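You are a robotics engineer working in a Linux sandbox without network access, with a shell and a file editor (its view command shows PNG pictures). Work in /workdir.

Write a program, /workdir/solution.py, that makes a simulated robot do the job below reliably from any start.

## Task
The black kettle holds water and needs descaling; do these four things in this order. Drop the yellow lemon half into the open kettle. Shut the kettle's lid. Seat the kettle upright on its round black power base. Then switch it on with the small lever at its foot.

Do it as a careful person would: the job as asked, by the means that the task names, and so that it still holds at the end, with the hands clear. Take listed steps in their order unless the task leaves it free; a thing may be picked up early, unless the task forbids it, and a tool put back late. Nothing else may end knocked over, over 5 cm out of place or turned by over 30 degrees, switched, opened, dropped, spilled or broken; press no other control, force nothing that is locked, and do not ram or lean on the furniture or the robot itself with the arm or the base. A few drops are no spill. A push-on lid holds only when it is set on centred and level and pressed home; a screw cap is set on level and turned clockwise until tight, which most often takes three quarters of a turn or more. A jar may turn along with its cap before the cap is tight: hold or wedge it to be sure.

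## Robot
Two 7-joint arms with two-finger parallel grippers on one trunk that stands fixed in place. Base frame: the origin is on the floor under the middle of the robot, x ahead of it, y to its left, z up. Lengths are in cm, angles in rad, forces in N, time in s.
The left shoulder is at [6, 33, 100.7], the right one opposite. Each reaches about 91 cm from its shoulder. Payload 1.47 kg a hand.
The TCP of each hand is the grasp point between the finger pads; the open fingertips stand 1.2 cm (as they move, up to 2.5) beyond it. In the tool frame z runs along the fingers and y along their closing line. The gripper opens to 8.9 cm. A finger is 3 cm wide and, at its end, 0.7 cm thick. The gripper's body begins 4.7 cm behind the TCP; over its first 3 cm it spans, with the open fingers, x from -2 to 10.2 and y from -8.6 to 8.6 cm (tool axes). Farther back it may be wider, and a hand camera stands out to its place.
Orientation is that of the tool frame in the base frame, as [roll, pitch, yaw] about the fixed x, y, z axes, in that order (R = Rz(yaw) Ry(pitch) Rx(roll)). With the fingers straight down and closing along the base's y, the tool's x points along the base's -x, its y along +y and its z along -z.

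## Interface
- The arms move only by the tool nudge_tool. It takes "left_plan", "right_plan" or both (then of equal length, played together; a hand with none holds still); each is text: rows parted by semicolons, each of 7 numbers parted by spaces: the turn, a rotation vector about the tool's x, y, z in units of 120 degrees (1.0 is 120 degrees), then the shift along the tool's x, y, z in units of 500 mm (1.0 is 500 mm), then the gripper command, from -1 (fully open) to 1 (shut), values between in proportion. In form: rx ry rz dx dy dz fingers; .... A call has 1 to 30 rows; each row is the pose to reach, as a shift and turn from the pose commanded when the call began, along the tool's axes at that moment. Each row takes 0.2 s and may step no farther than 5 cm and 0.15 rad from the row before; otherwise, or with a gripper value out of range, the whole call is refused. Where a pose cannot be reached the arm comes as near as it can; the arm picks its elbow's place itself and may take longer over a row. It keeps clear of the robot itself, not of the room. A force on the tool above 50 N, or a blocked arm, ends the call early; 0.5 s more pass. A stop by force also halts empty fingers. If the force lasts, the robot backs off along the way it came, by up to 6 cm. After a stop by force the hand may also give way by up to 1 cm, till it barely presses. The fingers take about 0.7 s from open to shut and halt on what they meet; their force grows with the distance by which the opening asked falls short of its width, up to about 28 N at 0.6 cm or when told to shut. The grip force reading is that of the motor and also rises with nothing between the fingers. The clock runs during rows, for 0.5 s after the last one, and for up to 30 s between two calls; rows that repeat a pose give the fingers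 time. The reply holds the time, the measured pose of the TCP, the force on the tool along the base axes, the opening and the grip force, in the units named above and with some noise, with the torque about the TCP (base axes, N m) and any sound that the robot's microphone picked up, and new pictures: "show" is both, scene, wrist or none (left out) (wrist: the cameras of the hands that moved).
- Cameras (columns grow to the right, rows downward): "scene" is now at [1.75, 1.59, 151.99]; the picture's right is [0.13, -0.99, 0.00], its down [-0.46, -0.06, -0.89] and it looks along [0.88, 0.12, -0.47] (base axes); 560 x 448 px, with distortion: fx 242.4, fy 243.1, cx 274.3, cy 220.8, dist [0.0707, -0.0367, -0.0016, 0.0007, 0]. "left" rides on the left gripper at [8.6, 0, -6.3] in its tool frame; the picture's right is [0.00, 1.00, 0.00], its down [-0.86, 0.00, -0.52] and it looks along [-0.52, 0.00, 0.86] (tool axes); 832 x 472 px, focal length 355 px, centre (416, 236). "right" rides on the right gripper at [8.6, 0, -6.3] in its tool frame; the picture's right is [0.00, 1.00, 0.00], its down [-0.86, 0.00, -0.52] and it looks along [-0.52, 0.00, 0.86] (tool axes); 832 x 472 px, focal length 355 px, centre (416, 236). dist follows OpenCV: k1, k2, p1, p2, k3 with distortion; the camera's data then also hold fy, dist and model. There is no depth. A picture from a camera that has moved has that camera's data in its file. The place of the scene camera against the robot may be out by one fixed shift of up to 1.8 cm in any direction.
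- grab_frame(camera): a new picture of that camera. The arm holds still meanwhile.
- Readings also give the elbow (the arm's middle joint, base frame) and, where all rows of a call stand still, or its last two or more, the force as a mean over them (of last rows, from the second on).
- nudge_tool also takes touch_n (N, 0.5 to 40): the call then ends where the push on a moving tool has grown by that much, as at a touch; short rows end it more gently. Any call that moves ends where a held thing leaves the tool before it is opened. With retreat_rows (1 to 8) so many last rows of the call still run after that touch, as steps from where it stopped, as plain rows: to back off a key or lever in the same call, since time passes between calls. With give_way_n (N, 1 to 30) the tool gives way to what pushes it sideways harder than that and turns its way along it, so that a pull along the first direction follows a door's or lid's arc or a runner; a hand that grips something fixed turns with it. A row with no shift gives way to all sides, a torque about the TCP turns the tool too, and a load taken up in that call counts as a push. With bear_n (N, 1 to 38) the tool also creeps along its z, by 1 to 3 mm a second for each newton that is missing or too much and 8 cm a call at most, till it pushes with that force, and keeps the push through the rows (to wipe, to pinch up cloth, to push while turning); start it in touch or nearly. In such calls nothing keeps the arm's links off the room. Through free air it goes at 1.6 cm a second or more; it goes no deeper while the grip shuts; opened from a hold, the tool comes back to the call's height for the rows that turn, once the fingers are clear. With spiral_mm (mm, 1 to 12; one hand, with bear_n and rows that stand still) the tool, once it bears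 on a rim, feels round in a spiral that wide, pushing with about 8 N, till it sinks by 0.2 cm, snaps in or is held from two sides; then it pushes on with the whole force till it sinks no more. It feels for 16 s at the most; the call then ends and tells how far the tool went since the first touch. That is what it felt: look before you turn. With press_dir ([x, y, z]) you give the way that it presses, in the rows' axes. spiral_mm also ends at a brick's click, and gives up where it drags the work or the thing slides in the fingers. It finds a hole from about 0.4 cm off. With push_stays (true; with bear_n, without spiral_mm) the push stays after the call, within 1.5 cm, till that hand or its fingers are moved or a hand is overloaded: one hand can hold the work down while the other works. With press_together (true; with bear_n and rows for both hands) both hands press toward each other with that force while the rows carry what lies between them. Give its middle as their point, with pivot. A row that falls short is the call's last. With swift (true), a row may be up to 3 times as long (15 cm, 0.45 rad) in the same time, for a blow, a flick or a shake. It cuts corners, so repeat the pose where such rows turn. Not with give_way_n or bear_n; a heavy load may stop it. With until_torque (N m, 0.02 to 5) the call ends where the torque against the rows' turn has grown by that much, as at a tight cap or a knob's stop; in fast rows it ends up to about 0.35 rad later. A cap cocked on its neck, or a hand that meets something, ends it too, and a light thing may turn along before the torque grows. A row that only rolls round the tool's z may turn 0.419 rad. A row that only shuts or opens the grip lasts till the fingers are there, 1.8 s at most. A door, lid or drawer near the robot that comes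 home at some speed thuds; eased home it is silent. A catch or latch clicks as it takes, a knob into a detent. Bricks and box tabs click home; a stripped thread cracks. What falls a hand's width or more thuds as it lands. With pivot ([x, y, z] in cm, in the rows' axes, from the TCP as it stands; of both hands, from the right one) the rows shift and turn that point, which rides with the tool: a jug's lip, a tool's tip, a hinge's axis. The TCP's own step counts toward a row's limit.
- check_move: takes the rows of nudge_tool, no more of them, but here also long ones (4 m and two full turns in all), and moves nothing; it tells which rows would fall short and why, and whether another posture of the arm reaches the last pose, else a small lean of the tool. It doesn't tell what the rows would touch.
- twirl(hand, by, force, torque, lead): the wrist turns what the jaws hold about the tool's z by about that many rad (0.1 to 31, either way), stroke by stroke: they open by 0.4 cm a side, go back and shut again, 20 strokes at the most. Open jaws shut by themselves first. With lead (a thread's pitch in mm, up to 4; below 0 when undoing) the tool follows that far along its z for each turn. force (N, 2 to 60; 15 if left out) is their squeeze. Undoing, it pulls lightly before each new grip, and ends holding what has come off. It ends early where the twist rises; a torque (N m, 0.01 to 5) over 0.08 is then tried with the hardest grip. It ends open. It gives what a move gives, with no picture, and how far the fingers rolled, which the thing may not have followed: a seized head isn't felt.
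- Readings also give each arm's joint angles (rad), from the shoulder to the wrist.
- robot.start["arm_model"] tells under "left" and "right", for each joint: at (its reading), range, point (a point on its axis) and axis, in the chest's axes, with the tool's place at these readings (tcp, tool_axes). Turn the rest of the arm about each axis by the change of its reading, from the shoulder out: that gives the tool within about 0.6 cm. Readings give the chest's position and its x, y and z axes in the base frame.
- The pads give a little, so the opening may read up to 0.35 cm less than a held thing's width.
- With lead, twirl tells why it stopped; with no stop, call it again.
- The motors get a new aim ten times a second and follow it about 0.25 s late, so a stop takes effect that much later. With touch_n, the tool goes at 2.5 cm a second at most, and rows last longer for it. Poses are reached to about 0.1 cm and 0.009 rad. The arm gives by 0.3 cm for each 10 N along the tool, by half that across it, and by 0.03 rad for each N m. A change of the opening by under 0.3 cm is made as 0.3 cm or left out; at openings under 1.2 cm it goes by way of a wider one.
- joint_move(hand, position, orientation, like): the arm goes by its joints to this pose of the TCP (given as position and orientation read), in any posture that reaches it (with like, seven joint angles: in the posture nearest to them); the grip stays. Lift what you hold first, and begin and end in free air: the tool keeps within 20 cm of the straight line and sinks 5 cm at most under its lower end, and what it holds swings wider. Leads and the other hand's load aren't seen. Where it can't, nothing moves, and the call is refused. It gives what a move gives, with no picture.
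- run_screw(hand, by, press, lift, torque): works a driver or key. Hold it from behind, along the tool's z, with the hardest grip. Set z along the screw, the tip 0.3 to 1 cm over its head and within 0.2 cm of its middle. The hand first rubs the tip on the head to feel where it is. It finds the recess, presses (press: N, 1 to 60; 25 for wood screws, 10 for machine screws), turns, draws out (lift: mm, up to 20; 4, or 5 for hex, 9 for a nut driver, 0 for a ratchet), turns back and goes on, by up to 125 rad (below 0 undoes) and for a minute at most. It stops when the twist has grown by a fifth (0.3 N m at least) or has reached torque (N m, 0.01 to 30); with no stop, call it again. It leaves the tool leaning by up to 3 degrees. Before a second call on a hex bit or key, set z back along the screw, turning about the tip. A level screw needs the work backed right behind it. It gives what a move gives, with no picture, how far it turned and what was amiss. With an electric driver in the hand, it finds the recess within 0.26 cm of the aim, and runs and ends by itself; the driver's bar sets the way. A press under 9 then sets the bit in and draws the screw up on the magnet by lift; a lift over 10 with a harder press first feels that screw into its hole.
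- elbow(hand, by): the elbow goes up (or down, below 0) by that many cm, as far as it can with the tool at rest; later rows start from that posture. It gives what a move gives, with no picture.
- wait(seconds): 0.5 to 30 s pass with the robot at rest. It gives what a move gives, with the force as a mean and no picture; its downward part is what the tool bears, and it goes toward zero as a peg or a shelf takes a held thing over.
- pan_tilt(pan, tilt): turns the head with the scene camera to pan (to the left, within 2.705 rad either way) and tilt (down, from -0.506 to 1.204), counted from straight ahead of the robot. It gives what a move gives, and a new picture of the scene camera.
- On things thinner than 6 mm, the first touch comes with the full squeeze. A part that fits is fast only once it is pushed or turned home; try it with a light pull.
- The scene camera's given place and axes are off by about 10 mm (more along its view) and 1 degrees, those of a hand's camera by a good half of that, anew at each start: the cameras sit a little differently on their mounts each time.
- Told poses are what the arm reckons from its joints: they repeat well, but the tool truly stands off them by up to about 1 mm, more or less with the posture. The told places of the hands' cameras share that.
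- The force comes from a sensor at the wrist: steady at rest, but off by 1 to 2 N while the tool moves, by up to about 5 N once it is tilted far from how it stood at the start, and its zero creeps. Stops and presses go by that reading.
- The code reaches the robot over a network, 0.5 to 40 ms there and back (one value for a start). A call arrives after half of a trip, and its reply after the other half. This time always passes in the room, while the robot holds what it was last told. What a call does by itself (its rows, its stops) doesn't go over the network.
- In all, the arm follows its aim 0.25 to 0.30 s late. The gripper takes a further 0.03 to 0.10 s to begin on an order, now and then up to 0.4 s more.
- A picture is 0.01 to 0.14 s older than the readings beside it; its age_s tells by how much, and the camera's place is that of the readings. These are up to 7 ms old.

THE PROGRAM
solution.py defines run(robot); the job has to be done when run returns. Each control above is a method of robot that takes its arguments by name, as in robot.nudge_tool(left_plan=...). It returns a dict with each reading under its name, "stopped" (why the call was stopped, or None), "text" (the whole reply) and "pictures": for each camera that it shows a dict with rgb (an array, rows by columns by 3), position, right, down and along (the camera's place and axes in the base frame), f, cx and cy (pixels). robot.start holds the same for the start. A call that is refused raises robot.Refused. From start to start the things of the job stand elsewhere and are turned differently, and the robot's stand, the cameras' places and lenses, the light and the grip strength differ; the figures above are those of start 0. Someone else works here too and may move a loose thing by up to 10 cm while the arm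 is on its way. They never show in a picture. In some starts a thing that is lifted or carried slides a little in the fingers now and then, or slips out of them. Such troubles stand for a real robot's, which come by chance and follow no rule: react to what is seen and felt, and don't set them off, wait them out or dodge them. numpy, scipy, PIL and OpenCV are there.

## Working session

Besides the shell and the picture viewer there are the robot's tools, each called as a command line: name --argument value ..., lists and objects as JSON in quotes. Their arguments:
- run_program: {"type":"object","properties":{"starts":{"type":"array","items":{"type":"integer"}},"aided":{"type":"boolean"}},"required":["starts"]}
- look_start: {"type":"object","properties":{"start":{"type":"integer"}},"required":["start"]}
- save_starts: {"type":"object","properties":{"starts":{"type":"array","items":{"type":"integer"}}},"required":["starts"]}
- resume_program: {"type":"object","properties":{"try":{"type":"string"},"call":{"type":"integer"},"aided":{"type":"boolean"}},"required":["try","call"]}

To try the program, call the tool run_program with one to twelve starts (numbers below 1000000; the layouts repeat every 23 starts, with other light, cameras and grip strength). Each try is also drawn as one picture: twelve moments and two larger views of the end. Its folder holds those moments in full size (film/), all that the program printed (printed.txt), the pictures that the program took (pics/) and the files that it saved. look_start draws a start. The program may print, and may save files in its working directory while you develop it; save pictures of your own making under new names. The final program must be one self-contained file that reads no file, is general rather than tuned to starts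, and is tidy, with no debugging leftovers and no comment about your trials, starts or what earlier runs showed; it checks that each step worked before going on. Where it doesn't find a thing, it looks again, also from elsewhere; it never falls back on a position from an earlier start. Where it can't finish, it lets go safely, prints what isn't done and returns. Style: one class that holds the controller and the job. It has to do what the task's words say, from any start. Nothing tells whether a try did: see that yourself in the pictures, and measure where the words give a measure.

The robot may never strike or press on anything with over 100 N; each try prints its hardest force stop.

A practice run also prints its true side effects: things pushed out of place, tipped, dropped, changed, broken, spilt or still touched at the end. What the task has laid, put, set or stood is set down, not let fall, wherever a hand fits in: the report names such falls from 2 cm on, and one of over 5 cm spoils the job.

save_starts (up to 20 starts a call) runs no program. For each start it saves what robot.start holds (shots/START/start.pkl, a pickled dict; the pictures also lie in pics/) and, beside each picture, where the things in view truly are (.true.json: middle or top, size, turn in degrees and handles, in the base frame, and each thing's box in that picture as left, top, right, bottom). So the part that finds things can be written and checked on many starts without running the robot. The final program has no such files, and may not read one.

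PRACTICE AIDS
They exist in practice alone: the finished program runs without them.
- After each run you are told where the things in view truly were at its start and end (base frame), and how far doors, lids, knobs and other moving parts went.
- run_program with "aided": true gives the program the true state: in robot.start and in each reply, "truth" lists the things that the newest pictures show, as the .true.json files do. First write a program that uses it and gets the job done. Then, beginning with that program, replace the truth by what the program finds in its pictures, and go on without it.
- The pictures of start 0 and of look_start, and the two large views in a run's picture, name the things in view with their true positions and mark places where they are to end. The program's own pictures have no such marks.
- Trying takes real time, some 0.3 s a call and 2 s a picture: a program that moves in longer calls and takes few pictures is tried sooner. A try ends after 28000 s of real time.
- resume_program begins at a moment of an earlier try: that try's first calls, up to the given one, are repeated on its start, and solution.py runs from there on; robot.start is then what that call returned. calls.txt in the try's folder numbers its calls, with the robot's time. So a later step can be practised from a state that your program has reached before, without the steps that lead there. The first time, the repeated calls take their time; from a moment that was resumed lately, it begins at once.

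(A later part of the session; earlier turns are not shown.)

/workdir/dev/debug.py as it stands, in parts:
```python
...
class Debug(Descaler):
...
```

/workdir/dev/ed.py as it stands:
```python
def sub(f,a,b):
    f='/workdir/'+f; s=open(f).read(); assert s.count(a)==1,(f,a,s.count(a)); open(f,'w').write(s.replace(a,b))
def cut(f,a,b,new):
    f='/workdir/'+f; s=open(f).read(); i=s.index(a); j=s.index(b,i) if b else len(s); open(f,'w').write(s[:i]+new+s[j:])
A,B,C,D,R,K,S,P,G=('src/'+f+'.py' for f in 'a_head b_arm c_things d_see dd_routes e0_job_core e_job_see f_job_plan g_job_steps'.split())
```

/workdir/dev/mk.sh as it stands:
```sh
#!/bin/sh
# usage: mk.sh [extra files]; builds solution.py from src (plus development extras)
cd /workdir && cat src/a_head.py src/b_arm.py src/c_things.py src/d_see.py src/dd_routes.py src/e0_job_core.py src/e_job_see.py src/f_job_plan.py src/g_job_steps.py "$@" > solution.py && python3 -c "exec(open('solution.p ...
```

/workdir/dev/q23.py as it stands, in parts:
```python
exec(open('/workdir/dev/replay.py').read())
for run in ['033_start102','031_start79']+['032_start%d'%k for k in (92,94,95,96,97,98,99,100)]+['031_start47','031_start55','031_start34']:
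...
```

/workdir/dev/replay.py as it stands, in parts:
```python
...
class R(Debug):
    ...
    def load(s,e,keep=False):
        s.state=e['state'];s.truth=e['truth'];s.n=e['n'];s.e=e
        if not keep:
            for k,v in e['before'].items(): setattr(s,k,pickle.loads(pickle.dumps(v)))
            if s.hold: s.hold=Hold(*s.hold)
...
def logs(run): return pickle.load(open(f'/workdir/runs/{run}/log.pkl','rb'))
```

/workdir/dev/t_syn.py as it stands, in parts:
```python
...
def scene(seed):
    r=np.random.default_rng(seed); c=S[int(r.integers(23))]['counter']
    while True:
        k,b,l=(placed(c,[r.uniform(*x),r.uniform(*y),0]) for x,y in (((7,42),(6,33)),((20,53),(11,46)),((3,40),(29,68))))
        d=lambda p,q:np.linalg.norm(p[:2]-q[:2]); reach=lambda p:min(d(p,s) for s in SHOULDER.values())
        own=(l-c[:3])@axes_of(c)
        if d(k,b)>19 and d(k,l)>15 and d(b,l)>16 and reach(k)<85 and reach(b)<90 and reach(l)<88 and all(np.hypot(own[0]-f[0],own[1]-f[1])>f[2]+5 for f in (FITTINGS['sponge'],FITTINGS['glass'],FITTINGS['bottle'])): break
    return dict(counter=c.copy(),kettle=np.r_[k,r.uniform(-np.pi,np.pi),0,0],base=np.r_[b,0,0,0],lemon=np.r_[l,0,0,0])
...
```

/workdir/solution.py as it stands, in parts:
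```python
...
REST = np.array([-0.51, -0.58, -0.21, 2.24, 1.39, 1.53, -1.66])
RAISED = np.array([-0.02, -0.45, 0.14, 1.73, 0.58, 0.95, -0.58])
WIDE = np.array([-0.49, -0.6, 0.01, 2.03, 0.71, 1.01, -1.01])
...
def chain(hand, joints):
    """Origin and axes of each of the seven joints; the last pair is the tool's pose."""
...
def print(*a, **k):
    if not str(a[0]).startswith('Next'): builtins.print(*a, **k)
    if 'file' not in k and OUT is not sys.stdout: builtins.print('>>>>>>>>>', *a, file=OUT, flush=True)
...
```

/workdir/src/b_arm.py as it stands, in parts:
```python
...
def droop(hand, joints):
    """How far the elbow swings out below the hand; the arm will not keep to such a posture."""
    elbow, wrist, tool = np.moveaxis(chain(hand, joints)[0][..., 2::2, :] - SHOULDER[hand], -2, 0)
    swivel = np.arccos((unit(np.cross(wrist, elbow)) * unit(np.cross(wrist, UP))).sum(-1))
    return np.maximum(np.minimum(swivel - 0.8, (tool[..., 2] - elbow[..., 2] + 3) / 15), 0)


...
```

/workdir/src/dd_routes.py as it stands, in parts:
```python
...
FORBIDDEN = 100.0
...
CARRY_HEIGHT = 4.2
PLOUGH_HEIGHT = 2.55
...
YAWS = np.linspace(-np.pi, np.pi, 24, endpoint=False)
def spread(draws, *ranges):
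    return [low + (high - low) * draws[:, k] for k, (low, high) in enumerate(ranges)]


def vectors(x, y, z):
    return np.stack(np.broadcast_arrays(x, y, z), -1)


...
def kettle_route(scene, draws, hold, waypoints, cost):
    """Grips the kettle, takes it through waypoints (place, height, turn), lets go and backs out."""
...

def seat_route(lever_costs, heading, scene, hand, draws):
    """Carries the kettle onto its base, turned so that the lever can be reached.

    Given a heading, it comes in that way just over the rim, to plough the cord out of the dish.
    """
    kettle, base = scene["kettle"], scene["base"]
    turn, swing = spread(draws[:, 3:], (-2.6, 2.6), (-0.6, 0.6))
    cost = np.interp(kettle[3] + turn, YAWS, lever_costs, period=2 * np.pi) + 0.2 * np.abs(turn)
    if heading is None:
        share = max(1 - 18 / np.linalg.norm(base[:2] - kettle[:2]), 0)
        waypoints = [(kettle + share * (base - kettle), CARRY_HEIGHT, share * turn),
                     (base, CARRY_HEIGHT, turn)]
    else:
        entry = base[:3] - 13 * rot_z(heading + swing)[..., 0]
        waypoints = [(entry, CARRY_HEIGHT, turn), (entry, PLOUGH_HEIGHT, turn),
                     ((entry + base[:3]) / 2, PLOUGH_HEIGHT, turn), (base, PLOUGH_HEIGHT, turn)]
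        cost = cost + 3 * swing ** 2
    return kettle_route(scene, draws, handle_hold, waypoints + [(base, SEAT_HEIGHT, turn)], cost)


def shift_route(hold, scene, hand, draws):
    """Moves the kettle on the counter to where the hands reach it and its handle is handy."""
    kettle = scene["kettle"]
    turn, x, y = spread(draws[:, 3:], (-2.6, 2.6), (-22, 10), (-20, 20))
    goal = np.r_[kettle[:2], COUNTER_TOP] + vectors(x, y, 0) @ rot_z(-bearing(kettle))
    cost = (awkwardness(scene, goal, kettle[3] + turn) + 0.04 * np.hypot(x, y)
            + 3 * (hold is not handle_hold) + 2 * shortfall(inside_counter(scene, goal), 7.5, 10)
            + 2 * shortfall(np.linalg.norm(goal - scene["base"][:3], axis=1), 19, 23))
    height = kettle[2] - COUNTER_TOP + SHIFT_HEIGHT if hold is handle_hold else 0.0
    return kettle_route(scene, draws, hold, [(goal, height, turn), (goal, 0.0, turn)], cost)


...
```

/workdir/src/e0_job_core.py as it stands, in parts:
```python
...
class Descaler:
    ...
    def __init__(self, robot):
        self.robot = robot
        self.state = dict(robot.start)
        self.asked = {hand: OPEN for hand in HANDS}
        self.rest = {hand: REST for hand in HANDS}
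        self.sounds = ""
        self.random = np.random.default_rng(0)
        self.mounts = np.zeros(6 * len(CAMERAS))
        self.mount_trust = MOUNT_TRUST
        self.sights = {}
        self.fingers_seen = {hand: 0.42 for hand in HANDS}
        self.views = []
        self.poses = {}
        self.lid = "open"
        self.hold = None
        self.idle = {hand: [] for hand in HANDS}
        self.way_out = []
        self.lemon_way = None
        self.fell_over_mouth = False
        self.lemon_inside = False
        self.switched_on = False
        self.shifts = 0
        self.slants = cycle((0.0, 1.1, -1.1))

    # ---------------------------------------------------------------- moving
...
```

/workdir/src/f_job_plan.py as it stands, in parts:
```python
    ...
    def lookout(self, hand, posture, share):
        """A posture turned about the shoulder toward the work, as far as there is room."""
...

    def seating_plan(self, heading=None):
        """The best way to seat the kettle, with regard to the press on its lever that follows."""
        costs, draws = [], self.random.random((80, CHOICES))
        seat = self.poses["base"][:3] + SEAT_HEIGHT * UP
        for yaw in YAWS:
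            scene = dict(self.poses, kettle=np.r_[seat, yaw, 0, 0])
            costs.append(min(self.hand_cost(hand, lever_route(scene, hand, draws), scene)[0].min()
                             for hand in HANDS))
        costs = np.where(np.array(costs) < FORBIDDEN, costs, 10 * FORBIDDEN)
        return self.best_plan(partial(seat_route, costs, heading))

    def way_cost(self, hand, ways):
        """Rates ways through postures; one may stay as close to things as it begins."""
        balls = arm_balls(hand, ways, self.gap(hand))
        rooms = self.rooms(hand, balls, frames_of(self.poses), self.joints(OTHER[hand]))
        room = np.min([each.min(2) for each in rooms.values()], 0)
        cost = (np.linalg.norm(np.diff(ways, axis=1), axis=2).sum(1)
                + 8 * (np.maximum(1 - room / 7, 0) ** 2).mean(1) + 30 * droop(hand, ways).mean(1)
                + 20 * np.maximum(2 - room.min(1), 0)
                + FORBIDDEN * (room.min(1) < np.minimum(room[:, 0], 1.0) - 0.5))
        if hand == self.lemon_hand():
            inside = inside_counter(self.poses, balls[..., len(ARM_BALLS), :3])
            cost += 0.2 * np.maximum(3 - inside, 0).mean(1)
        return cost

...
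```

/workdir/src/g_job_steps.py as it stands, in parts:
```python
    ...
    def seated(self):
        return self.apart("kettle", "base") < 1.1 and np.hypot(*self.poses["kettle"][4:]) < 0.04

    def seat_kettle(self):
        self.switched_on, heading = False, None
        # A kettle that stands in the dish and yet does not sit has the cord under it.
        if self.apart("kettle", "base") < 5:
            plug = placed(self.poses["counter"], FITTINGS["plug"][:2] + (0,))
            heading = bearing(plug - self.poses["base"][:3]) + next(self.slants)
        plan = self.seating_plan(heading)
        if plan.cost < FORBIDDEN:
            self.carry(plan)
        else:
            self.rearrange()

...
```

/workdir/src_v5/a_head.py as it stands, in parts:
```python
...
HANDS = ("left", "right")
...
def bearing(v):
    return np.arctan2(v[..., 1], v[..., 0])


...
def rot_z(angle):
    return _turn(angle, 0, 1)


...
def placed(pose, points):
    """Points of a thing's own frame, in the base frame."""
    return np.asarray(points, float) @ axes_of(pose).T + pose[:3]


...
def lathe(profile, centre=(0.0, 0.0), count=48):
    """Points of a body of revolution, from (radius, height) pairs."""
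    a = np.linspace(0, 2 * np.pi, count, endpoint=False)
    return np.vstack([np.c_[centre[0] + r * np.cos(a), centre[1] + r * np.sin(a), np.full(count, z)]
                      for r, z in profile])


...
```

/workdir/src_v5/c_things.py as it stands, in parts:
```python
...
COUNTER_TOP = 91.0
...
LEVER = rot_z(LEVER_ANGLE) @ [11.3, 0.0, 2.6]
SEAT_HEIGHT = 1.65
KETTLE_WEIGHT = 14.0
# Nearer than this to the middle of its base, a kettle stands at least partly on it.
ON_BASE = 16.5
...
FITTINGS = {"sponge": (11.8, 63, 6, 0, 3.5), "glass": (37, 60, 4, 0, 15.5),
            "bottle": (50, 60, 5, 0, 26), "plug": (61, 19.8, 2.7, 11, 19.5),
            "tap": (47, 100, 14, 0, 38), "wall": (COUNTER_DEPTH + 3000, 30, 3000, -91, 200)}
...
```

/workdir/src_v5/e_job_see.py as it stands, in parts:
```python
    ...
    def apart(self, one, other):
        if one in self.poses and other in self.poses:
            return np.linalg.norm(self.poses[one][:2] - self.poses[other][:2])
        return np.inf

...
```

```bash
cd /workdir; cat > /tmp/a.py <<'E'
import numpy as np
exec(open('/workdir/solution.py').read().split('import pickle, time')[0])
np.set_printoptions(precision=2, suppress=True, linewidth=190)
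r=np.load('/tmp/jm.npy')
def feat(y):
    h='left' if y[6] else 'right'; o,a=chain(h,y[7:14]); return np.r_[y[2:5],o[6],o[2][2],a[6][:,2],a[6][2,0]]
for x in r[r[:,1]>1.0]:
    print('BAD',feat(x))
    d=np.linalg.norm(r[:,7:14]-x[7:14],axis=1)
    for y in r[np.argsort(d)[1:7]]: print('   ',feat(y),y[1].round(2))
for lo,hi in [(-99,-10),(-10,-5),(-5,0),(0,3),(3,6),(6,10),(10,20),(20,99)]:
    s=r[(r[:,3]>lo)&(r[:,3]<=hi)&(np.abs(r[:,2])<0.8)]
    print(lo,hi,len(s),np.percentile(s[:,1],[50,90,99,100]))
E
python3 /tmp/a.py
```

```text
BAD [  0.07   7.71  14.42  49.91 -18.26 138.13 130.42   0.16   0.93  -0.33   0.88]
    [  0.07   6.81  13.41  50.36 -18.62 137.25 130.43   0.18   0.93  -0.32   0.89] 0.01
    [  0.07   6.84  13.43  50.3  -18.71 137.27 130.43   0.19   0.93  -0.32   0.89] 0.02
    [  0.08   6.75  13.42  49.91 -18.41 137.18 130.42   0.17   0.93  -0.32   0.89] 0.01
    [  0.07   6.85  13.42  50.18 -18.71 137.28 130.43   0.19   0.93  -0.31   0.89] 0.02
    [  0.09   6.8   13.44  49.17 -17.05 137.23 130.42   0.14   0.94  -0.32   0.89] 0.03
    [  0.06   6.77  13.41  51.26 -20.52 137.19 130.43   0.23   0.92  -0.32   0.89] 0.03
BAD [  0.15   3.17  14.48  42.13  35.06 133.19 130.02   0.36  -0.8   -0.48   0.82]
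    [  0.14   3.52  13.47  43.22  37.9  133.47 129.96   0.48  -0.77  -0.43   0.85] 3.43
    [  0.17   0.91  13.08  45.76 -40.28 130.94 130.03   0.52   0.67  -0.53   0.75] 0.01
    [  0.1    1.72  12.78  42.25  24.37 131.47 129.75   0.19  -0.86  -0.47   0.84] 0.03
    [  0.15   2.71  11.88  45.15 -34.   132.43 129.72   0.46   0.79  -0.4    0.82] 0.01
    [  0.15   1.48  11.58  42.02  30.29 130.74 129.26   0.35  -0.83  -0.42   0.86] 0.03
    [  0.14   2.13  12.41  41.39  25.45 131.56 129.43   0.23  -0.87  -0.44   0.85] 0.04
BAD [  0.14   3.52  13.47  43.22  37.9  133.47 129.96   0.48  -0.77  -0.43   0.85]
    [  0.15   3.17  14.48  42.13  35.06 133.19 130.02   0.36  -0.8   -0.48   0.82] 3.65
    [  0.15   2.71  11.88  45.15 -34.   132.43 129.72   0.46   0.79  -0.4    0.82] 0.01
    [  0.15   1.48  11.58  42.02  30.29 130.74 129.26   0.35  -0.83  -0.42   0.86] 0.03
    [  0.17   0.91  13.08  45.76 -40.28 130.94 130.03   0.52   0.67  -0.53   0.75] 0.01
    [  0.17   1.57  11.52  41.51  29.66 130.7  129.13   0.34  -0.84  -0.42   0.86] 0.04
    [  0.13   4.19  12.01  48.04 -36.13 134.09 129.91   0.56   0.74  -0.36   0.84] 0.01
-99 -10 2199 [0.03 0.09 0.21 0.46]
-10 -5 437 [0.02 0.07 0.27 0.31]
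-5 0 483 [0.02 0.07 0.2  0.27]
0 3 1009 [0.03 0.05 0.11 0.32]
3 6 190 [0.02 0.08 1.2  3.65]
6 10 98 [0.02 0.07 0.24 1.46]
10 20 44 [0.02 0.07 0.13 0.16]
20 99 26 [0.03 0.15 0.22 0.23]
```

```bash
cd /workdir; cat > /tmp/a.py <<'E'
import numpy as np
exec(open('/workdir/solution.py').read().split('import pickle, time')[0])
np.set_printoptions(precision=2, suppress=True, linewidth=190)
r=np.load('/tmp/jm.npy')
for lo,hi in [(-99,0),(0,5),(5,10),(10,12),(12,13),(13,13.45),(13.45,15),(15,18),(18,22),(22,26),(26,99)]:
    s=r[(r[:,4]>lo)&(r[:,4]<=hi)]
    print(lo,hi,len(s),np.percentile(s[:,1],[50,90,99,100]), (s[:,1]>.4).sum())
for n,p in (('REST',REST),('RAISED',RAISED),('WIDE',WIDE)):
    o=chain('right',p)[0]; print(n,o[4,2]-o[2,2],o[6,2]-o[2,2],o[6])
s=r[(r[:,4]>13.45)&(r[:,4]<17)]
for y in s[np.argsort(s[:,4])][:70]: print(y[[4,3,2,1,5]],y[7:14],y[-3:].astype(int))
E
python3 /tmp/a.py
```

```text
-99 0 1891 [0.04 0.09 0.21 0.42] 1
0 5 1603 [0.03 0.06 0.16 0.92] 4
5 10 423 [0.03 0.08 0.22 0.28] 0
10 12 209 [0.03 0.08 0.3  0.46] 1
12 13 86 [0.03 0.06 0.18 0.3 ] 0
13 13.45 52 [0.03 0.07 0.16 0.18] 0
13.45 15 87 [0.02 0.08 3.46 3.65] 3
15 18 123 [0.02 0.09 0.33 0.5 ] 1
18 22 234 [0.02 0.09 0.31 0.76] 2
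22 26 72 [0.04 0.51 0.77 0.85] 8
26 99 14 [0.02 0.24 0.61 0.66] 1
REST 4.2867092476935795 1.8474673932382188 [ 43.59 -36.96 129.87]
RAISED 17.095475591408075 9.841338964602471 [ 50.73 -17.23 139.19]
WIDE 12.478704091923987 2.503818418984963 [ 48.19 -42.47 130.35]
[13.45  6.76  0.1   0.01  1.4 ] [ 0.2  -0.18 -0.33  1.57  1.19  1.61 -1.75] [ 9 39  7]
[13.45  6.79  0.1   0.01  1.6 ] [ 0.16 -0.19 -0.32  1.58  1.19  1.61 -1.75] [ 6 34 55]
[13.45  6.77  0.1   0.01  1.7 ] [ 0.16 -0.19 -0.32  1.58  1.19  1.61 -1.75] [ 6 35 50]
[13.46  6.8   0.1   0.01  1.4 ] [ 0.16 -0.19 -0.32  1.58  1.19  1.61 -1.75] [ 6 31 55]
[13.47  3.52  0.14  3.43  5.9 ] [-0.5  -0.35 -0.21  1.75  1.08  1.79 -1.82] [ 3 46 95]
[13.48  6.83  0.1   0.02  1.4 ] [ 0.16 -0.19 -0.32  1.58  1.19  1.61 -1.75] [ 6 32 96]
[13.48  6.75  0.1   0.01  1.4 ] [ 0.25 -0.19 -0.34  1.58  1.18  1.61 -1.75] [  6  45 271]
[13.48  6.7   0.11  0.01  1.4 ] [ 0.08 -0.19 -0.35  1.58  1.18  1.61 -1.74] [  6  45 270]
[13.49 -4.59 -0.64  0.04  1.5 ] [ 0.94  0.43 -1.73  1.43  0.46  1.27 -0.29] [133  38  38]
[13.49  1.7  -0.25  0.01  1.2 ] [ 0.21 -0.41  0.34  1.78  0.35  0.96 -0.29] [124  45 269]
[13.51  3.43  0.04  0.04  1.3 ] [-1.05 -0.55 -0.04  1.95  1.04  1.51 -1.49] [  8  45 268]
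[13.51 -0.03 -0.05  0.    1.4 ] [-0.14 -0.2   0.15  1.6   0.47  1.1  -0.09] [ 66  33 117]
[13.54  6.92  0.11  0.01  1.5 ] [ 0.17 -0.2  -0.33  1.59  1.19  1.62 -1.75] [  6  33 119]
[13.54  6.92  0.11  0.    1.4 ] [ 0.16 -0.2  -0.32  1.59  1.19  1.62 -1.75] [  9  34 122]
[13.54  6.92  0.11  0.02  1.5 ] [ 0.16 -0.2  -0.32  1.59  1.19  1.62 -1.75] [  9  35 122]
[13.55  1.46 -0.22  0.01  1.6 ] [ 0.15 -0.36  0.34  1.74  0.4   0.99 -0.39] [168  32  95]
[13.55  0.68  1.26  0.06  1.3 ] [-0.66  0.94  1.92  1.6   1.24 -1.19 -2.06] [71 39 41]
[13.56  6.91  0.11  0.02  1.5 ] [ 0.18 -0.21 -0.33  1.59  1.18  1.62 -1.75] [ 6 31 32]
[13.58  6.88  0.11  0.01  1.5 ] [ 0.21 -0.2  -0.34  1.59  1.18  1.62 -1.75] [ 6 39 18]
[13.58  6.88  0.11  0.02  1.5 ] [ 0.21 -0.2  -0.34  1.59  1.18  1.62 -1.75] [ 6 38 18]
[13.61  3.13  0.17  0.03  1.3 ] [-0.26 -0.42 -0.21  1.8   0.98  1.59 -1.62] [  3  35 118]
[13.61  3.13  0.17  0.03  1.3 ] [-0.26 -0.42 -0.21  1.8   0.98  1.59 -1.62] [  3  34 118]
[13.62  6.89  0.12  0.01  1.6 ] [ 0.15 -0.21 -0.35  1.59  1.17  1.62 -1.74] [  9  45 260]
[13.63  1.62 -0.26  0.01  2.2 ] [ 0.19 -0.38  0.39  1.74  0.36  0.98 -0.29] [124  46  95]
[13.63 -6.91  0.02  0.05  1.3 ] [-1.2  -0.15 -0.08  1.55  0.55  1.71 -0.43] [114  38  38]
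[13.64 -3.33 -1.54  0.08  1.5 ] [ 1.02  1.23 -1.94  1.65  2.02  1.94 -1.48] [16 35 50]
[13.64  3.16  0.17  0.03  1.3 ] [-0.26 -0.42 -0.21  1.81  0.98  1.59 -1.62] [ 3 31 79]
[13.66  1.3  -0.19  0.02  1.3 ] [-0.14 -0.33  0.33  1.71  0.46  1.02 -0.49] [116  34 102]
[13.67  3.61  0.04  0.06  2.  ] [-0.82 -0.54 -0.04  1.94  1.04  1.52 -1.49] [ 8 38 15]
[13.67 -1.49 -0.25  0.01  2.  ] [-0.23 -0.29  0.53  1.64 -0.53  1.37  1.08] [34 38 21]
[13.67 -1.05 -0.1   0.01  1.4 ] [-0.06 -0.25  0.24  1.63 -0.04  1.09  0.17] [ 81  33 120]
[13.69  7.05  0.12  0.01  1.5 ] [ 0.19 -0.22 -0.34  1.6   1.18  1.62 -1.75] [  6  33 101]
[13.7   4.42  0.12  0.02  8.2 ] [-0.07 -0.45 -0.14  1.84  0.91  1.27 -1.16] [ 13  33 103]
[13.75  2.3   0.01  0.21  1.5 ] [ 0.24 -0.04 -0.19  1.43  0.11  0.94 -0.1 ] [137  39  21]
[13.75  1.63 -0.26  0.01  1.4 ] [ 0.13 -0.38  0.39  1.75  0.43  1.   -0.39] [116  45 256]
[13.75  3.14  0.22  0.01  1.3 ] [-0.72 -0.46 -0.25  1.84  0.95  1.59 -1.64] [ 3 38 44]
[13.78 -1.88 -0.19  0.01  1.2 ] [-0.13 -0.27  0.43  1.63 -0.54  1.39  1.08] [ 33  45 274]
[13.79  7.14  0.13  0.01  1.5 ] [ 0.21 -0.23 -0.35  1.61  1.17  1.63 -1.74] [ 6 32 99]
[13.8  -2.38 -0.12  0.11  1.2 ] [-1.59 -0.12  0.65  1.48  0.83  1.56 -1.28] [59 39 38]
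[13.83 12.93 -1.07  0.07  2.5 ] [ 0.38  0.79 -1.66  1.29  2.1   1.14 -0.72] [53 39 18]
[13.85  1.95 -0.08  0.06 11.2 ] [-0.91 -0.42  0.1   1.8   0.98  1.45 -1.26] [ 13  35 102]
[13.85  8.26 -0.1   0.03  1.4 ] [-0.18 -0.64  0.07  2.03  1.16  1.18 -1.21] [ 60  41 240]
[13.86 -2.   -0.08  0.01  1.4 ] [ 0.14 -0.28  0.16  1.67  0.4   1.21 -0.45] [51 32 98]
[13.86 -0.3  -0.07  0.01  1.2 ] [-0.12 -0.28  0.14  1.66  0.53  1.17 -0.33] [55 32 94]
[13.88 -0.39  0.02  0.05  1.6 ] [ 0.14 -0.16 -0.06  1.55 -0.12  1.07  0.34] [31 32 98]
[13.92 -1.92  0.05  0.09  1.3 ] [ 0.2   0.24  0.16  1.14 -0.51  1.26  0.79] [204  34 122]
[13.94  3.28  0.22  0.    1.4 ] [-0.71 -0.47 -0.24  1.84  0.95  1.6  -1.63] [  4  45 274]
[13.96 -0.09 -0.04  0.05  1.4 ] [-0.77 -0.37  0.06  1.76  0.91  1.58 -1.05] [ 55  45 274]
[13.96  1.55 -0.17  0.01  1.2 ] [ 0.02 -0.37  0.26  1.74  0.3   1.   -0.29] [115  35 102]
[13.97 -1.44 -0.16  0.02  2.2 ] [-0.14 -0.36  0.24  1.74  0.87  1.54 -1.21] [ 58  35 102]
[13.97  2.83 -0.25  0.04  6.4 ] [-0.25 -0.41  0.33  1.77  1.    1.29 -1.23] [86 31 34]
[14.01 -0.05  0.04  0.01  1.4 ] [-0.19 -0.26 -0.1   1.64  0.38  1.13 -0.44] [ 80  33 120]
[14.01 12.27 -0.12  0.01  6.7 ] [-0.11 -0.37  0.17  1.75  1.24  0.92 -1.42] [13 38 16]
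[14.02 -5.91 -0.27  0.02  1.5 ] [-0.72 -0.19  1.23  1.44 -0.44  1.75  0.02] [138  34 102]
[14.02 -4.06 -0.37  0.01  1.3 ] [-0.3  -0.31  0.78  1.6  -0.52  1.77  0.34] [77 31 77]
[14.03  3.07 -0.02  0.03  1.4 ] [ 0.03 -0.12  0.12  1.5   0.68  1.1  -0.75] [33 46 34]
[14.04  0.52 -1.67  0.07  1.4 ] [ 1.1   1.39 -1.99  1.8   2.15  1.66 -1.18] [187  39  16]
[14.05  7.07  0.1   0.01  1.6 ] [-0.39 -0.12 -0.58  1.48  0.26  0.79 -0.71] [  8  46 118]
[14.06  3.65  0.43  0.01  1.3 ] [ 0.24 -0.34 -0.84  1.6   0.72  1.41 -0.53] [149  34 194]
[14.07 -3.65 -0.11  0.03  1.4 ] [-0.37 -0.13  0.53  1.49 -0.23  1.29  0.07] [199  35 102]
[14.07 -4.02  0.3   0.02  1.3 ] [-0.36 -0.32 -0.58  1.64  0.56  1.75 -0.51] [136  38  44]
[14.08 -1.56 -0.17  0.    1.4 ] [ 0.18 -0.32  0.3   1.68 -0.02  1.15  0.2 ] [32 35 75]
[14.09  1.59 -0.18  0.    2.  ] [ 0.25 -0.38  0.26  1.75  0.38  1.02 -0.39] [121  46 118]
[14.1   4.36  0.02  0.02  1.2 ] [-0.28 -0.31 -0.04  1.69  0.83  1.17 -0.8 ] [ 19  34 194]
[14.1  10.66  0.18  0.01  2.1 ] [-0.24 -0.23 -0.48  1.58  1.08  1.11 -1.04] [267  38  38]
[14.11 -2.84 -1.52  0.07  1.4 ] [ 1.09  1.2  -1.95  1.62  1.67  1.51 -0.89] [19 39 30]
[14.13  0.95 -0.03  0.03  1.9 ] [-0.14 -0.32  0.05  1.7   0.71  1.26 -0.98] [ 63  45 270]
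[14.14 -1.57 -0.2   0.07  1.3 ] [-1.46 -0.32  0.36  1.67  0.82  1.46 -0.67] [99 38 15]
[14.15 12.16  0.16  0.01  1.2 ] [ 0.48  0.27  0.44  1.13  0.25  0.59 -0.07] [ 30  34 118]
[14.26  5.35 -0.22  0.08  1.8 ] [-1.14 -0.18  0.82  1.5   1.06  1.21 -0.63] [89 39 38]
```

```bash
cd /workdir; sed -n '190,200p;415,422p' runs/046_start263/calls.txt; python3 - <<'E'
exec(open('/workdir/dev/ed.py').read())
sub(P,'''        cost = (np.linalg.norm(np.diff(ways, axis=1), axis=2).sum(1)
                + 8 * (np.maximum(1 - room / 7, 0) ** 2).mean(1) + 30 * droop(hand, ways).mean(1)
                + 20 * np.maximum(2 - room.min(1), 0)
                + FORBIDDEN * (room.min(1) < np.minimum(room[:, 0], 1.0) - 0.5))''','''        cost = (np.linalg.norm(np.diff(ways, axis=1), axis=2).sum(1)
                + 8 * (np.maximum(1 - room / 7, 0) ** 2).mean(1) + 30 * droop(hand, ways).mean(1)
                + 20 * np.maximum(np.minimum(room[:, 0], 2.0) - room.min(1), 0)
                + FORBIDDEN * (room.min(1) < np.minimum(room[:, 0], 1.0) - 0.5))''')
sub(G,'''        return self.apart("kettle", "base") < 1.1 and np.hypot(*self.poses["kettle"][4:]) < 0.04''',
'''        """Whether the kettle is over its base with all of its foot down in the dish."""
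        return (self.apart("kettle", "base") < 1.5
                and placed(self.poses["kettle"], FOOT)[:, 2].max() < COUNTER_TOP + SEAT_HEIGHT + 0.42)''')
sub(C,'SEAT_HEIGHT = 1.65\n','SEAT_HEIGHT = 1.65\nFOOT = lathe([(7.6, 0.0)])\n')
sub(R,'''        entry = base[:3] - 13 * rot_z(heading + swing)[..., 0]
        waypoints = [(entry, CARRY_HEIGHT, turn), (entry, PLOUGH_HEIGHT, turn),
                     ((entry + base[:3]) / 2, PLOUGH_HEIGHT, turn), (base, PLOUGH_HEIGHT, turn)]
''','''        furrow = [base[:3] + length * rot_z(heading + swing + aside)[..., 0]
                  for length, aside in ((-13, 0), (-6, 0), (3, 0), (3, 1), (3, -1), (0, 0))]
        waypoints = [(furrow[0], CARRY_HEIGHT, turn), *((at, PLOUGH_HEIGHT, turn) for at in furrow)]
''')
E
cat > dev/x_res.py <<'E'
_init = Debug.__init__
def _i(s, robot):
    _init(s, robot); s.lemon_inside = True; s.lid = 'shut'
Debug.__init__ = _i
E
dev/mk.sh dev/debug.py dev/x_res.py
```

```text
190 251.5 s joint_move
191 252.9 s joint_move
192 254.4 s joint_move
193 255.7 s nudge_tool
194 256.7 s pan_tilt
195 256.8 s grab_frame
196 256.8 s grab_frame
197 256.8 s grab_frame
198 261.9 s nudge_tool
199 263.6 s joint_move
200 264.9 s joint_move
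415 519.8 s joint_move
416 521.1 s nudge_tool
417 522.1 s pan_tilt
418 522.1 s grab_frame
419 522.1 s grab_frame
420 522.2 s grab_frame
421 527.2 s nudge_tool
422 528.7 s joint_move
1647 solution.py
```

resume_program --try "046_start263" --call 194 --aided true

```text
start 263: the program ran to its end; ended at 1248 s after 736 calls; force stops 0; side effects: none; picture: runs/047_start263/film.png
truly, at the start (base frame, cm): lemon half middle [93.7, 21.4, 93.0], turned -3.0 degrees; kettle middle [64.5, 8.5, 100.8], turned -137.0 degrees; kettle lid middle [63.0, 7.0, 116.6], turned to 81.8 degrees (shut 0.0, open 82.0); kettle base top [90.2, -20.8, 92.7], turned 60.0 degrees; kettle switch middle [56.2, 13.9, 93.2], turned to 0.0 degrees (shut 0.0, open 14.0)
truly, at the end (base frame, cm): kettle middle [87.9, -21.7, 103.0], turned -133.0 degrees; kettle lid middle [89.8, -19.2, 113.0], turned to -0.0 degrees (shut 0.0, open 82.0); kettle switch middle [79.3, -17.3, 95.1], turned to 0.0 degrees (shut 0.0, open 14.0)
truly, parts that move: kettle lid turns from 0 (shut) to 82 (open) degrees: 81.8 at the start, -0 to 81.9 on the way, -0 at the end; kettle switch turns from 0 (shut) to 14 (open) degrees: 0 at the start, 0 to 0 on the way, 0 at the end; top sink unit drawer slides from 0 (shut) to 475 (open) mm: 0 at the start, 0 to 0 on the way, 0 at the end; second sink unit drawer slides from 0 (shut) to 475 (open) mm: 0 at the start, 0 to 0 on the way, 0 at the end
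Setback: the kettle has slipped in the fingers.
Setback: the kettle has slipped in the fingers.
Setback: stopped in row 6 (right hand): the force on the tool changed by as much as was asked; the commanded pose now lies on the row's line, as far along as the tool got.
Setback: no place for the kettle helps the hands.
Setback: no place for the kettle helps the hands.
Setback: no place for the kettle helps the hands.
Setback: no place for the kettle helps the hands.
Setback: no place for the kettle helps the hands.
Setback: no place for the kettle helps the hands.
Setback: no place for the kettle helps the hands.
Setback: no place for the kettle helps the hands.
Setback: no place for the kettle helps the hands.
Not done: seat the kettle on its base; switch the kettle on
```

```bash
cd /workdir; cut -c1-170 runs/047_start263/trace.txt | head -120; cat > dev/cordpic.py <<'E'
import pickle,numpy as np,cv2,sys
log=pickle.load(open(f'runs/{sys.argv[1]}/log.pkl','rb'))
want=[int(a) for a in sys.argv[2:]]
tiles=[]
for n in want:
    e=[l for l in log if l['n']==n][0]
    T=e['truth']['kettle base']; c=np.array(T.get('top') or T['centre'])
    row=[]
    for v in e['pics']:
        r=(c-v['position'])@v['axes']
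        if r[2]<1: row.append(np.zeros((280,280,3),np.uint8)); continue
        f=v['f']; u=v['cx']+f*r[0]/r[2]; w=v['cy']+f*r[1]/r[2]; s=max(int(f*18/r[2]),20)
        M=np.array([[140/s,0,140-u*140/s],[0,140/s,140-w*140/s]])
        im=cv2.warpAffine(v['rgb'],M,(280,280),flags=cv2.INTER_CUBIC)
        im=(255*(im/255.)**0.6).astype(np.uint8)
        row.append(im)
    t=np.hstack(row); cv2.putText(t,str(n),(4,16),0,0.6,(255,0,0),2); tiles.append(t)
if len(tiles)%2: tiles.append(0*tiles[0])
im=np.vstack([np.hstack(tiles[i:i+2]) for i in range(0,len(tiles),2)])
cv2.imwrite('/tmp/m.png',im[...,::-1])
E
```

```text
  4   258 look  K54/59MISS B61/22(0.1 0.1) C49[37.36 -1.53 91.   -0.79] K41/51MISS B60/61(0.2 0.2) C50/49[37.32 -1.77 91.   -0.79]
 13   275 look  K34/75(0.0 -0.9 z-0.5 y-1 t4.4/4) B88(0.0 0.0) K81(-0.2 -0.9 z-0.3 y-1 t4.9/4) B88(-0.1 0.0)
 13   275 lid 0.01
>>>>>>>>> Next: seat the kettle on its base.
 13   275 == approach shift_routehandle_hold() right 2.6 [0.94 0.31 0.92 0.53 0.01 0.54]
 24   298 look  K85(-0.2 -0.9 z-0.1 y-0 t4.5/4) B84(0.1 -0.2)
 28   301 look  K80(-0.2 -0.9 z-0.1 y-1 t4.7/4) B83(0.2 -0.2)
 31   308 grip 0.0 4.41 [-0.7, -2.4, -0.4] [-0.91, 0.42, 0.03]
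 36   311 look  K69(0.5 -0.1 z-0.0 y-2 t2.0/5) BMISS
 39   311 look  K73(0.5 0.0 z0.1 y-2 t2.8/5) BMISS
 40   316 STOP stopped in row 14 (right hand): the force on the tool changed by as much as was asked; the [0.1, 0.0, -0.3] [-0.7, -2.6, -0.1]
 46   320 look  K65/50(1.6 -1.9 z-0.6 y-2 t1.9/1) B82(0.3 -0.3)
 47   328 STOP stopped in row 4 (right hand): the force on the tool changed by as much as was asked; the  [-0.1, 0.0, -0.3] [2.5, 2.4, -1.7]
 49   330 STOP stopped in row 3 (right hand): the force on the tool changed by as much as was asked; the  [0.2, -0.1, -0.3] [0.5, 3.1, -0.7]
 52   330 look  K65/46(1.6 -2.3 z-0.8 y-4 t1.5/1) B83(0.3 -0.3)
 53   336 STOP stopped in row 4 (right hand): the force on the tool changed by as much as was asked; the  [0.0, 0.2, -0.1] [2.7, 2.2, 0.3]
 57   340 STOP stopped in row 4 (right hand): the force on the tool changed by as much as was asked; the  [0.5, 0.2, -0.4] [0.5, 2.8, 0.1]
 61   342 look  K48/76(-0.2 -0.8 z-0.2 y1 t3.7/4) B85(0.2 -0.3)
>>>>>>>>> Setback: the kettle has slipped in the fingers.
 75   365 look  K84(-0.0 -1.0 z-0.2 y-0 t4.8/4) B86(0.1 -0.2)
 75   365 lid 0.00
>>>>>>>>> Next: seat the kettle on its base.
 75   365 == approach shift_routehandle_hold() right 2.6 [0.75 0.01 0.07 0.56 0.02 0.57]
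 87   383 look  K83(0.0 -1.0 z-0.1 y-1 t4.4/4) B78(0.2 -0.3)
 91   385 look  K79(-0.2 -0.9 z-0.2 y-0 t4.4/4) B80(0.2 -0.3)
 94   392 grip 0.0 4.41 [-0.4, -2.7, -0.2] [-0.8, 0.5, 0.04]
 99   395 look  K66(0.5 -0.3 z-0.1 y-2 t1.3/4) BMISS
102   395 look  K72(0.7 -0.3 z0.0 y-2 t2.2/4) BMISS
103   400 STOP stopped in row 14 (right hand): the force on the tool changed by as much as was asked; the [0.0, 0.1, -0.4] [-1.2, -2.4, -0.1]
109   403 look  K66/48(0.8 -0.7 z-0.2 y-0 t2.2/1) B83(0.3 -0.4)
112   412 STOP stopped in row 4 (right hand): the force on the tool changed by as much as was asked; the  [0.0, -0.2, -0.2] [1.0, 3.7, -0.8]
115   412 look  K78(0.1 -0.2 z0.1 y0 t0.3/1) B82(0.3 -0.4)
116   414 STOP stopped in row 4 (right hand): the force on the tool changed by as much as was asked; the  [0.0, -0.2, -0.1] [0.8, 2.3, -0.7]
117   416 STOP stopped in row 3 (right hand): the force on the tool changed by as much as was asked; the  [0.1, -0.2, -0.3] [0.4, 3.2, -0.5]
121   417 look  K63/37(-0.2 0.1 z0.1 y1 t0.6/3) B79(0.3 -0.4)
>>>>>>>>> Setback: the kettle has slipped in the fingers.
135   440 look  K85(-0.2 -0.7 z-0.1 y-0 t3.7/3) B86(0.1 -0.2)
135   440 lid 0.02
>>>>>>>>> Next: seat the kettle on its base.
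135   440 == approach shift_routehandle_hold() right 2.7 [0.67 0.51 0.64 0.56 0.   0.57]
146   456 look  K85(-0.1 -0.7 z-0.1 y-1 t3.5/3) B85(0.1 -0.2)
150   459 look  K79(-0.1 -0.9 z-0.2 y-1 t4.1/3) B80(0.1 -0.2)
153   466 grip 0.0 4.41 [-1.8, -2.9, -0.4] [-0.85, 0.43, 0.09]
158   469 look  K74(0.6 0.1 z0.2 y-2 t2.8/4) BMISS
164   482 look  K78(0.4 -0.1 z0.1 y-1 t1.4/2) B74(-0.1 -0.2)
166   488 STOP stopped in row 13 (right hand): the force on the tool changed by as much as was asked; the [0.0, 0.0, -0.2] [0.2, -0.8, -9.8]
172   493 look  K81(0.1 -0.2 z-0.0 y0 t0.0/0) B74(-0.0 -0.2)
189   516 look  K82(0.1 -0.1 z0.0 y0 t0.0/0) B80(0.1 -0.2)
189   516 lid 0.12
>>>>>>>>> Next: seat the kettle on its base.
189   516 == approach seat_route(None,) right 1.0 [0.72 0.33 0.1  0.44 0.79 0.93]
200   531 look  K81(-0.1 -0.2 z0.0 y0 t0.0/0) B76(0.0 -0.2)
204   534 look  K81(0.0 -0.2 z-0.0 y0 t0.0/0) B76(-0.0 -0.2)
207   540 grip 0.0 4.81 [-1.1, -1.1, -0.2] [-0.95, 0.22, -0.01]
212   545 look  K75(0.2 0.0 z0.1 y-0 t0.9/1) B72(-0.0 -0.1)
217   549 look  K70(0.2 -0.2 z0.1 y-0 t0.5/0) B69(-0.0 -0.2)
222   558 look  K78(0.1 -0.3 z-0.0 y-1 t0.1/1) BMISS
224   564 STOP stopped in row 9 (right hand): the force on the tool changed by as much as was asked; the  [-0.1, -0.2, -0.1] [-0.7, -1.1, -8.7]
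236   575 look  K66/45(0.8 -0.8 z-0.3 y-2 t3.1/2) B84(0.3 -0.3)
237   583 STOP stopped in row 3 (right hand): the force on the tool changed by as much as was asked; the  [-0.2, -0.1, -0.2] [0.4, 2.4, 0.1]
238   584 STOP stopped in row 3 (right hand): the force on the tool changed by as much as was asked; the  [0.2, -0.1, -0.4] [0.2, 2.8, -0.3]
241   584 look  K59/65(1.3 -2.3 z-0.8 y-4 t3.3/1) B81(0.2 -0.2)
242   590 STOP stopped in row 3 (right hand): the force on the tool changed by as much as was asked; the  [0.0, -0.2, -0.2] [3.2, 2.2, -0.3]
245   593 STOP stopped in row 3 (right hand): the force on the tool changed by as much as was asked; the  [0.1, -0.1, -0.2] [-0.6, 0.1, -0.3]
249   596 look  K63/57(1.3 -2.5 z-0.9 y-4 t3.8/2) B82(0.3 -0.3)
264   623 look  K85(-0.4 -0.4 z-0.1 y-0 t2.9/3) B86(0.2 -0.2)
264   623 lid 0.01
>>>>>>>>> Next: seat the kettle on its base.
264   623 == approach shift_routehandle_hold() right 2.8 [0.94 0.87 0.02 0.56 0.02 0.59]
275   642 look  K86(-0.2 -0.5 z-0.1 y-0 t2.5/3) B86(0.1 -0.2)
279   645 look  K79(-0.2 -0.6 z-0.2 y-1 t3.2/3) B84(0.1 -0.3)
282   652 grip 0.0 4.64 [-0.8, -1.5, -0.6] [-0.64, 0.63, 0.08]
287   654 look  K74(0.4 -0.1 z0.2 y-1 t1.6/3) BMISS
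293   668 look  K80(0.3 0.0 z0.1 y-0 t2.0/2) B77(-0.0 -0.2)
295   674 STOP stopped in row 13 (right hand): the force on the tool changed by as much as was asked; the [0.0, -0.1, 0.0] [0.2, -0.2, -9.7]
302   680 look  K82(0.0 -0.2 z0.0 y0 t0.0/0) B77(-0.0 -0.2)
303   682 STOP stopped in row 3 (right hand): the force on the tool changed by as much as was asked; the  [0.0, -0.2, 0.0] [-0.7, -0.4, 0.1]
318   701 look  K82(0.1 -0.1 z0.0 y-1 t0.0/0) B79(0.1 -0.1)
318   701 lid 0.14
>>>>>>>>> Next: seat the kettle on its base.
318   701 == approach seat_route(None,) right 1.1 [0.79 0.47 0.06 0.42 0.82 0.84]
329   715 look  K82(0.1 -0.2 z0.0 y-1 t0.0/0) B77(0.0 -0.2)
333   718 look  K81(0.1 -0.2 z-0.0 y-1 t0.0/0) B76(-0.0 -0.1)
336   725 grip 0.0 4.81 [-0.5, -0.9, -0.4] [-1.07, 0.22, -0.07]
341   730 look  K74(0.3 -0.0 z0.1 y-0 t0.9/1) B74(-0.0 -0.2)
346   734 look  K70(0.1 -0.2 z0.0 y0 t0.6/1) B70(-0.0 -0.2)
351   743 look  K78(0.2 -0.2 z-0.0 y-1 t0.7/1) BMISS
353   747 STOP stopped in row 10 (right hand): the force on the tool changed by as much as was asked; the [0.0, -0.1, 0.0] [-0.5, -0.5, -8.0]
365   758 look  K70(0.4 0.2 z0.1 y1 t3.4/1) B79(0.3 -0.3)
368   764 STOP stopped in row 3 (right hand): the force on the tool changed by as much as was asked; the  [0.0, -0.3, -0.1] [1.6, 1.3, -1.1]
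371   764 look  K72(0.2 0.0 z0.1 y0 t1.4/0) B80(0.3 -0.2)
386   784 look  K85(0.1 -0.3 z0.0 y-0 t1.0/0) B84(0.2 -0.2)
386   784 lid 0.00
>>>>>>>>> Next: seat the kettle on its base.
386   784 == approach shift_routehandle_hold() right 2.4 [0.79 0.44 0.96 0.55 0.   0.48]
397   802 look  K87(0.2 -0.3 z0.1 y-0 t0.7/0) B82(0.2 -0.3)
401   805 look  K81(0.2 -0.3 z0.0 y-0 t0.7/0) B74(0.1 -0.3)
404   812 grip 0.0 4.44 [-0.3, -2.8, -0.4] [-0.84, 0.59, -0.07]
411   818 look  K75(0.6 0.1 z0.2 y-2 t2.8/4) BMISS
416   829 look  K80(0.2 -0.0 z0.0 y-1 t0.9/1) B75(0.1 -0.2)
418   835 STOP stopped in row 13 (right hand): the force on the tool changed by as much as was asked; the [-0.3, -0.1, 0.3] [0.6, -0.2, -8.4]
424   840 look  K80(0.1 -0.2 z-0.0 y-0 t0.0/0) B75(0.1 -0.3)
441   863 look  K83(0.0 -0.0 z0.0 y-0 t0.0/0) B79(0.1 -0.2)
441   863 lid 0.17
>>>>>>>>> Next: seat the kettle on its base.
441   863 == approach seat_route(None,) right 1.1 [0.74 0.53 0.54 0.47 0.39 0.28]
452   879 look  K81(0.0 -0.1 z0.0 y-0 t0.0/0) B78(0.1 -0.2)
456   881 look  K81(0.1 -0.1 z0.0 y-0 t0.0/0) B78(0.1 -0.2)
458   888 grip 0.0 4.81 [-0.3, -1.1, -0.5] [-1.04, 0.29, -0.06]
463   892 look  K74(0.2 -0.1 z0.2 y-1 t1.6/1) B73(-0.0 -0.3)
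468   897 look  K70(0.2 -0.3 z0.1 y-0 t0.9/0) B73(0.0 -0.2)
473   907 look  K77(0.0 -0.2 z-0.0 y-1 t0.7/1) BMISS
475   912 STOP stopped in row 11 (right hand): the force on the tool changed by as much as was asked; the [0.0, -0.1, 0.7] [0.2, -0.4, -7.4]
486   922 look  K76(0.3 0.1 z0.1 y-0 t1.9/1) B85(0.3 -0.3)
488   926 STOP stopped in row 3 (right hand): the force on the tool changed by as much as was asked; the  [-0.1, -0.1, 0.6] [1.6, 2.4, -0.3]
489   927 STOP stopped in row 3 (right hand): the force on the tool changed by as much as was asked; the  [-0.1, -0.2, 0.6] [0.9, 2.8, -0.6]
492   927 look  K67/79(-0.2 -0.5 z-0.0 y-0 t1.8/2) B85(0.3 -0.3)
493   933 STOP stopped in row 3 (right hand): the force on the tool changed by as much as was asked; the  [0.1, -0.2, 0.5] [2.1, 2.5, 0.4]
494   934 STOP stopped in row 3 (right hand): the force on the tool changed by as much as was asked; the  [0.0, -0.1, 0.5] [0.9, 1.3, -0.8]
498   936 look  K79(-0.2 -0.4 z-0.0 y1 t1.8/2) B85(0.3 -0.3)
```

```bash
cd /workdir; cat dev/replay.py; cat > /tmp/b.py <<'E'
exec(open('/workdir/dev/replay.py').read())
L=logs('046_start263')
e=[x for x in L if x['n']==208][0]
r=R(); r.load(e); r.rest={h:r.lookout(h,REST,1) for h in HANDS}
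print(r.poses, placed(r.poses['counter'],FITTINGS['plug'][:2]+(0,)))
src=open('/workdir/src/dd_routes.py').read()
for furrow in ['((-13, 0), (-6, 0), (0, 0))','((-13, 0), (-6, 0), (3, 0), (0, 0))','((-13, 0), (-6, 0), (2, 0), (2, 1), (2, -1), (0, 0))']:
    exec(src.replace('((-13, 0), (-6, 0), (3, 0), (3, 1), (3, -1), (0, 0))',furrow))
    for h in (-0.1,-1.2,-1.8,-2.3):
        p=r.seating_plan(h); print(furrow,h,p.hand,'%.1f'%p.cost,p.draw)
E
python3 /tmp/b.py
```

```text
exec(open('/workdir/dev/lib.py').read())
exec(''.join(open(f'/workdir/src/{f}.py').read() for f in('e0_job_core','e_job_see','f_job_plan','g_job_steps')))
exec(open('/workdir/dev/debug.py').read())
class R(Debug):
    def __init__(s):
        class Rb: start={}
        Descaler.__init__(s,Rb);s.log=[];s.n=0;s.truth={}
    def load(s,e,keep=False):
        s.state=e['state'];s.truth=e['truth'];s.n=e['n'];s.e=e
        if not keep:
            for k,v in e['before'].items(): setattr(s,k,pickle.loads(pickle.dumps(v)))
            if s.hold: s.hold=Hold(*s.hold)
    def call(s,c,camera): return {'pictures':{camera:s.e['pics'][CAMERAS.index(camera)]}}
    def draw(s,names=('kettle','base','lemon'),gamma=.6):
        out=[]
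        for v in s.views:
            im=cv2.resize((255*(v['rgb']/255.)**gamma).astype('uint8'),None,fx=2,fy=2,interpolation=cv2.INTER_CUBIC)
            for n,c in zip(('kettle','base','lemon'),((0,255,0),(255,0,0),(0,0,255))):
                if n in s.poses and n in names:
                    P,_=outline(v,s.mounts[v['mount']],s.poses[n],s.parts(n),s.hidden(v,n))
                    for p in s.pixels(v,placed(s.poses[n],P)): cv2.circle(im,(int(2*p[0]+.5),int(2*p[1]+.5)),1,c,-1)
            c=np.clip(s.pixels(v,s.poses['kettle'][:3]+8*UP)*2,300,[im.shape[1]-300,im.shape[0]-300]).astype(int)
            out.append(im[c[1]-300:c[1]+300,c[0]-300:c[0]+300])
        return np.hstack(out)
def logs(run): return pickle.load(open(f'/workdir/runs/{run}/log.pkl','rb'))
{'kettle': array([ 89.71, -20.25,  93.16,  -2.  ,  -0.08,   0.03]), 'base': array([ 90.37, -20.88,  91.01,  -0.15,   0.  ,   0.  ]), 'counter': array([37.31, -1.86, 91.  , -0.79, -0.  , -0.  ])} [ 94.37 -31.13  91.01]
((-13, 0), (-6, 0), (0, 0)) -0.1 right 2.8 [[0.93 0.35 0.86 0.48 0.48 0.87 0.51 0.42]]
((-13, 0), (-6, 0), (0, 0)) -1.2 right 3.0 [[0.52 0.17 0.19 0.49 0.5  0.63 0.78 0.06]]
((-13, 0), (-6, 0), (0, 0)) -1.8 right 3.4 [[0.63 0.29 0.21 0.51 0.69 0.03 0.38 0.03]]
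((-13, 0), (-6, 0), (0, 0)) -2.3 right 4.7 [[0.7  0.13 0.08 0.5  0.97 0.57 0.55 0.8 ]]
((-13, 0), (-6, 0), (3, 0), (0, 0)) -0.1 right 3.4 [[0.79 0.34 0.8  0.45 0.67 0.18 0.45 0.12]]
((-13, 0), (-6, 0), (3, 0), (0, 0)) -1.2 left inf None
((-13, 0), (-6, 0), (3, 0), (0, 0)) -1.8 right 214.9 [[0.79 0.03 0.97 0.49 0.26 0.72 0.94 0.17]]
((-13, 0), (-6, 0), (3, 0), (0, 0)) -2.3 right 215.0 [[0.59 0.36 0.7  0.49 0.65 0.3  1.   0.45]]
((-13, 0), (-6, 0), (2, 0), (2, 1), (2, -1), (0, 0)) -0.1 right 5.6 [[0.54 0.31 0.4  0.46 1.   0.87 0.99 0.57]]
((-13, 0), (-6, 0), (2, 0), (2, 1), (2, -1), (0, 0)) -1.2 left inf None
((-13, 0), (-6, 0), (2, 0), (2, 1), (2, -1), (0, 0)) -1.8 left inf None
((-13, 0), (-6, 0), (2, 0), (2, 1), (2, -1), (0, 0)) -2.3 left inf None
```

```bash
cd /workdir; python3 - <<'E'
exec(open('/workdir/dev/ed.py').read())
cut(R,'def seat_route','def shift_route','''def seat_route(lever_costs, slant, scene, hand, draws):
    """Carries the kettle onto its base, turned so that the lever can be reached.

    Given a slant from the line to the plug, it comes in that way just over the rim and swings to
    both sides, to plough the cord out of the dish.
    """
    kettle, base = scene["kettle"], scene["base"][:3]
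    turn, swing, left, right = spread(draws[:, 3:], (-2.6, 2.6), (-0.6, 0.6), (0, 3), (0, 3))
    cost = np.interp(kettle[3] + turn, YAWS, lever_costs, period=2 * np.pi) + 0.2 * np.abs(turn)
    if slant is None:
        share = max(1 - 18 / np.linalg.norm(base[:2] - kettle[:2]), 0)
        waypoints = [(kettle[:3] + share * (base - kettle[:3]), CARRY_HEIGHT, share * turn),
                     (base, CARRY_HEIGHT, turn)]
    else:
        toward = rot_z(bearing(placed(scene["counter"], FITTINGS["plug"][:2] + (0,)) - base))
        entry = -13 * rot_z(slant + swing)[..., 0]
        furrow = [base + at @ toward.T for at in (
            entry, entry / 2, 0 * entry, vectors(0, left, 0), vectors(0, -right, 0), 0 * entry)]
        waypoints = [(furrow[0], CARRY_HEIGHT, turn), *((at, PLOUGH_HEIGHT, turn) for at in furrow)]
        cost = cost + 3 * swing ** 2 + 6 - left - right
    return kettle_route(scene, draws, handle_hold, waypoints + [(base, SEAT_HEIGHT, turn)], cost)


''')
sub(P,'def seating_plan(self, heading=None)','def seating_plan(self, slant=None)')
sub(P,'partial(seat_route, costs, heading)','partial(seat_route, costs, slant)')
cut(G,'        self.switched_on, heading','        if plan.cost < FORBIDDEN:\n            self.carry','''        self.switched_on = False
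        # A kettle that stands in the dish and yet does not sit may have the cord under it.
        plan = self.seating_plan(next(self.slants) if self.apart("kettle", "base") < 5 else None)
''')
E
dev/mk.sh dev/debug.py dev/x_res.py; cat > /tmp/b.py <<'E'
exec(open('/workdir/dev/replay.py').read())
L=logs('046_start263')
e=[x for x in L if x['n']==208][0]
r=R(); r.load(e); r.rest={h:r.lookout(h,REST,1) for h in HANDS}
for h in (0,1.1,-1.1):
    p=r.seating_plan(h); print(h,p.hand,'%.1f'%p.cost,p.draw)
E
python3 /tmp/b.py
```

```text
1647 solution.py
0 right 3.9 [[0.99 0.52 0.71 0.46 0.78 1.   0.99 0.01]]
1.1 right 3.3 [[0.97 0.12 0.45 0.47 0.5  1.   1.   0.4 ]]
-1.1 right 5.8 [[0.91 0.39 0.51 0.47 1.   0.86 0.9  0.48]]
```

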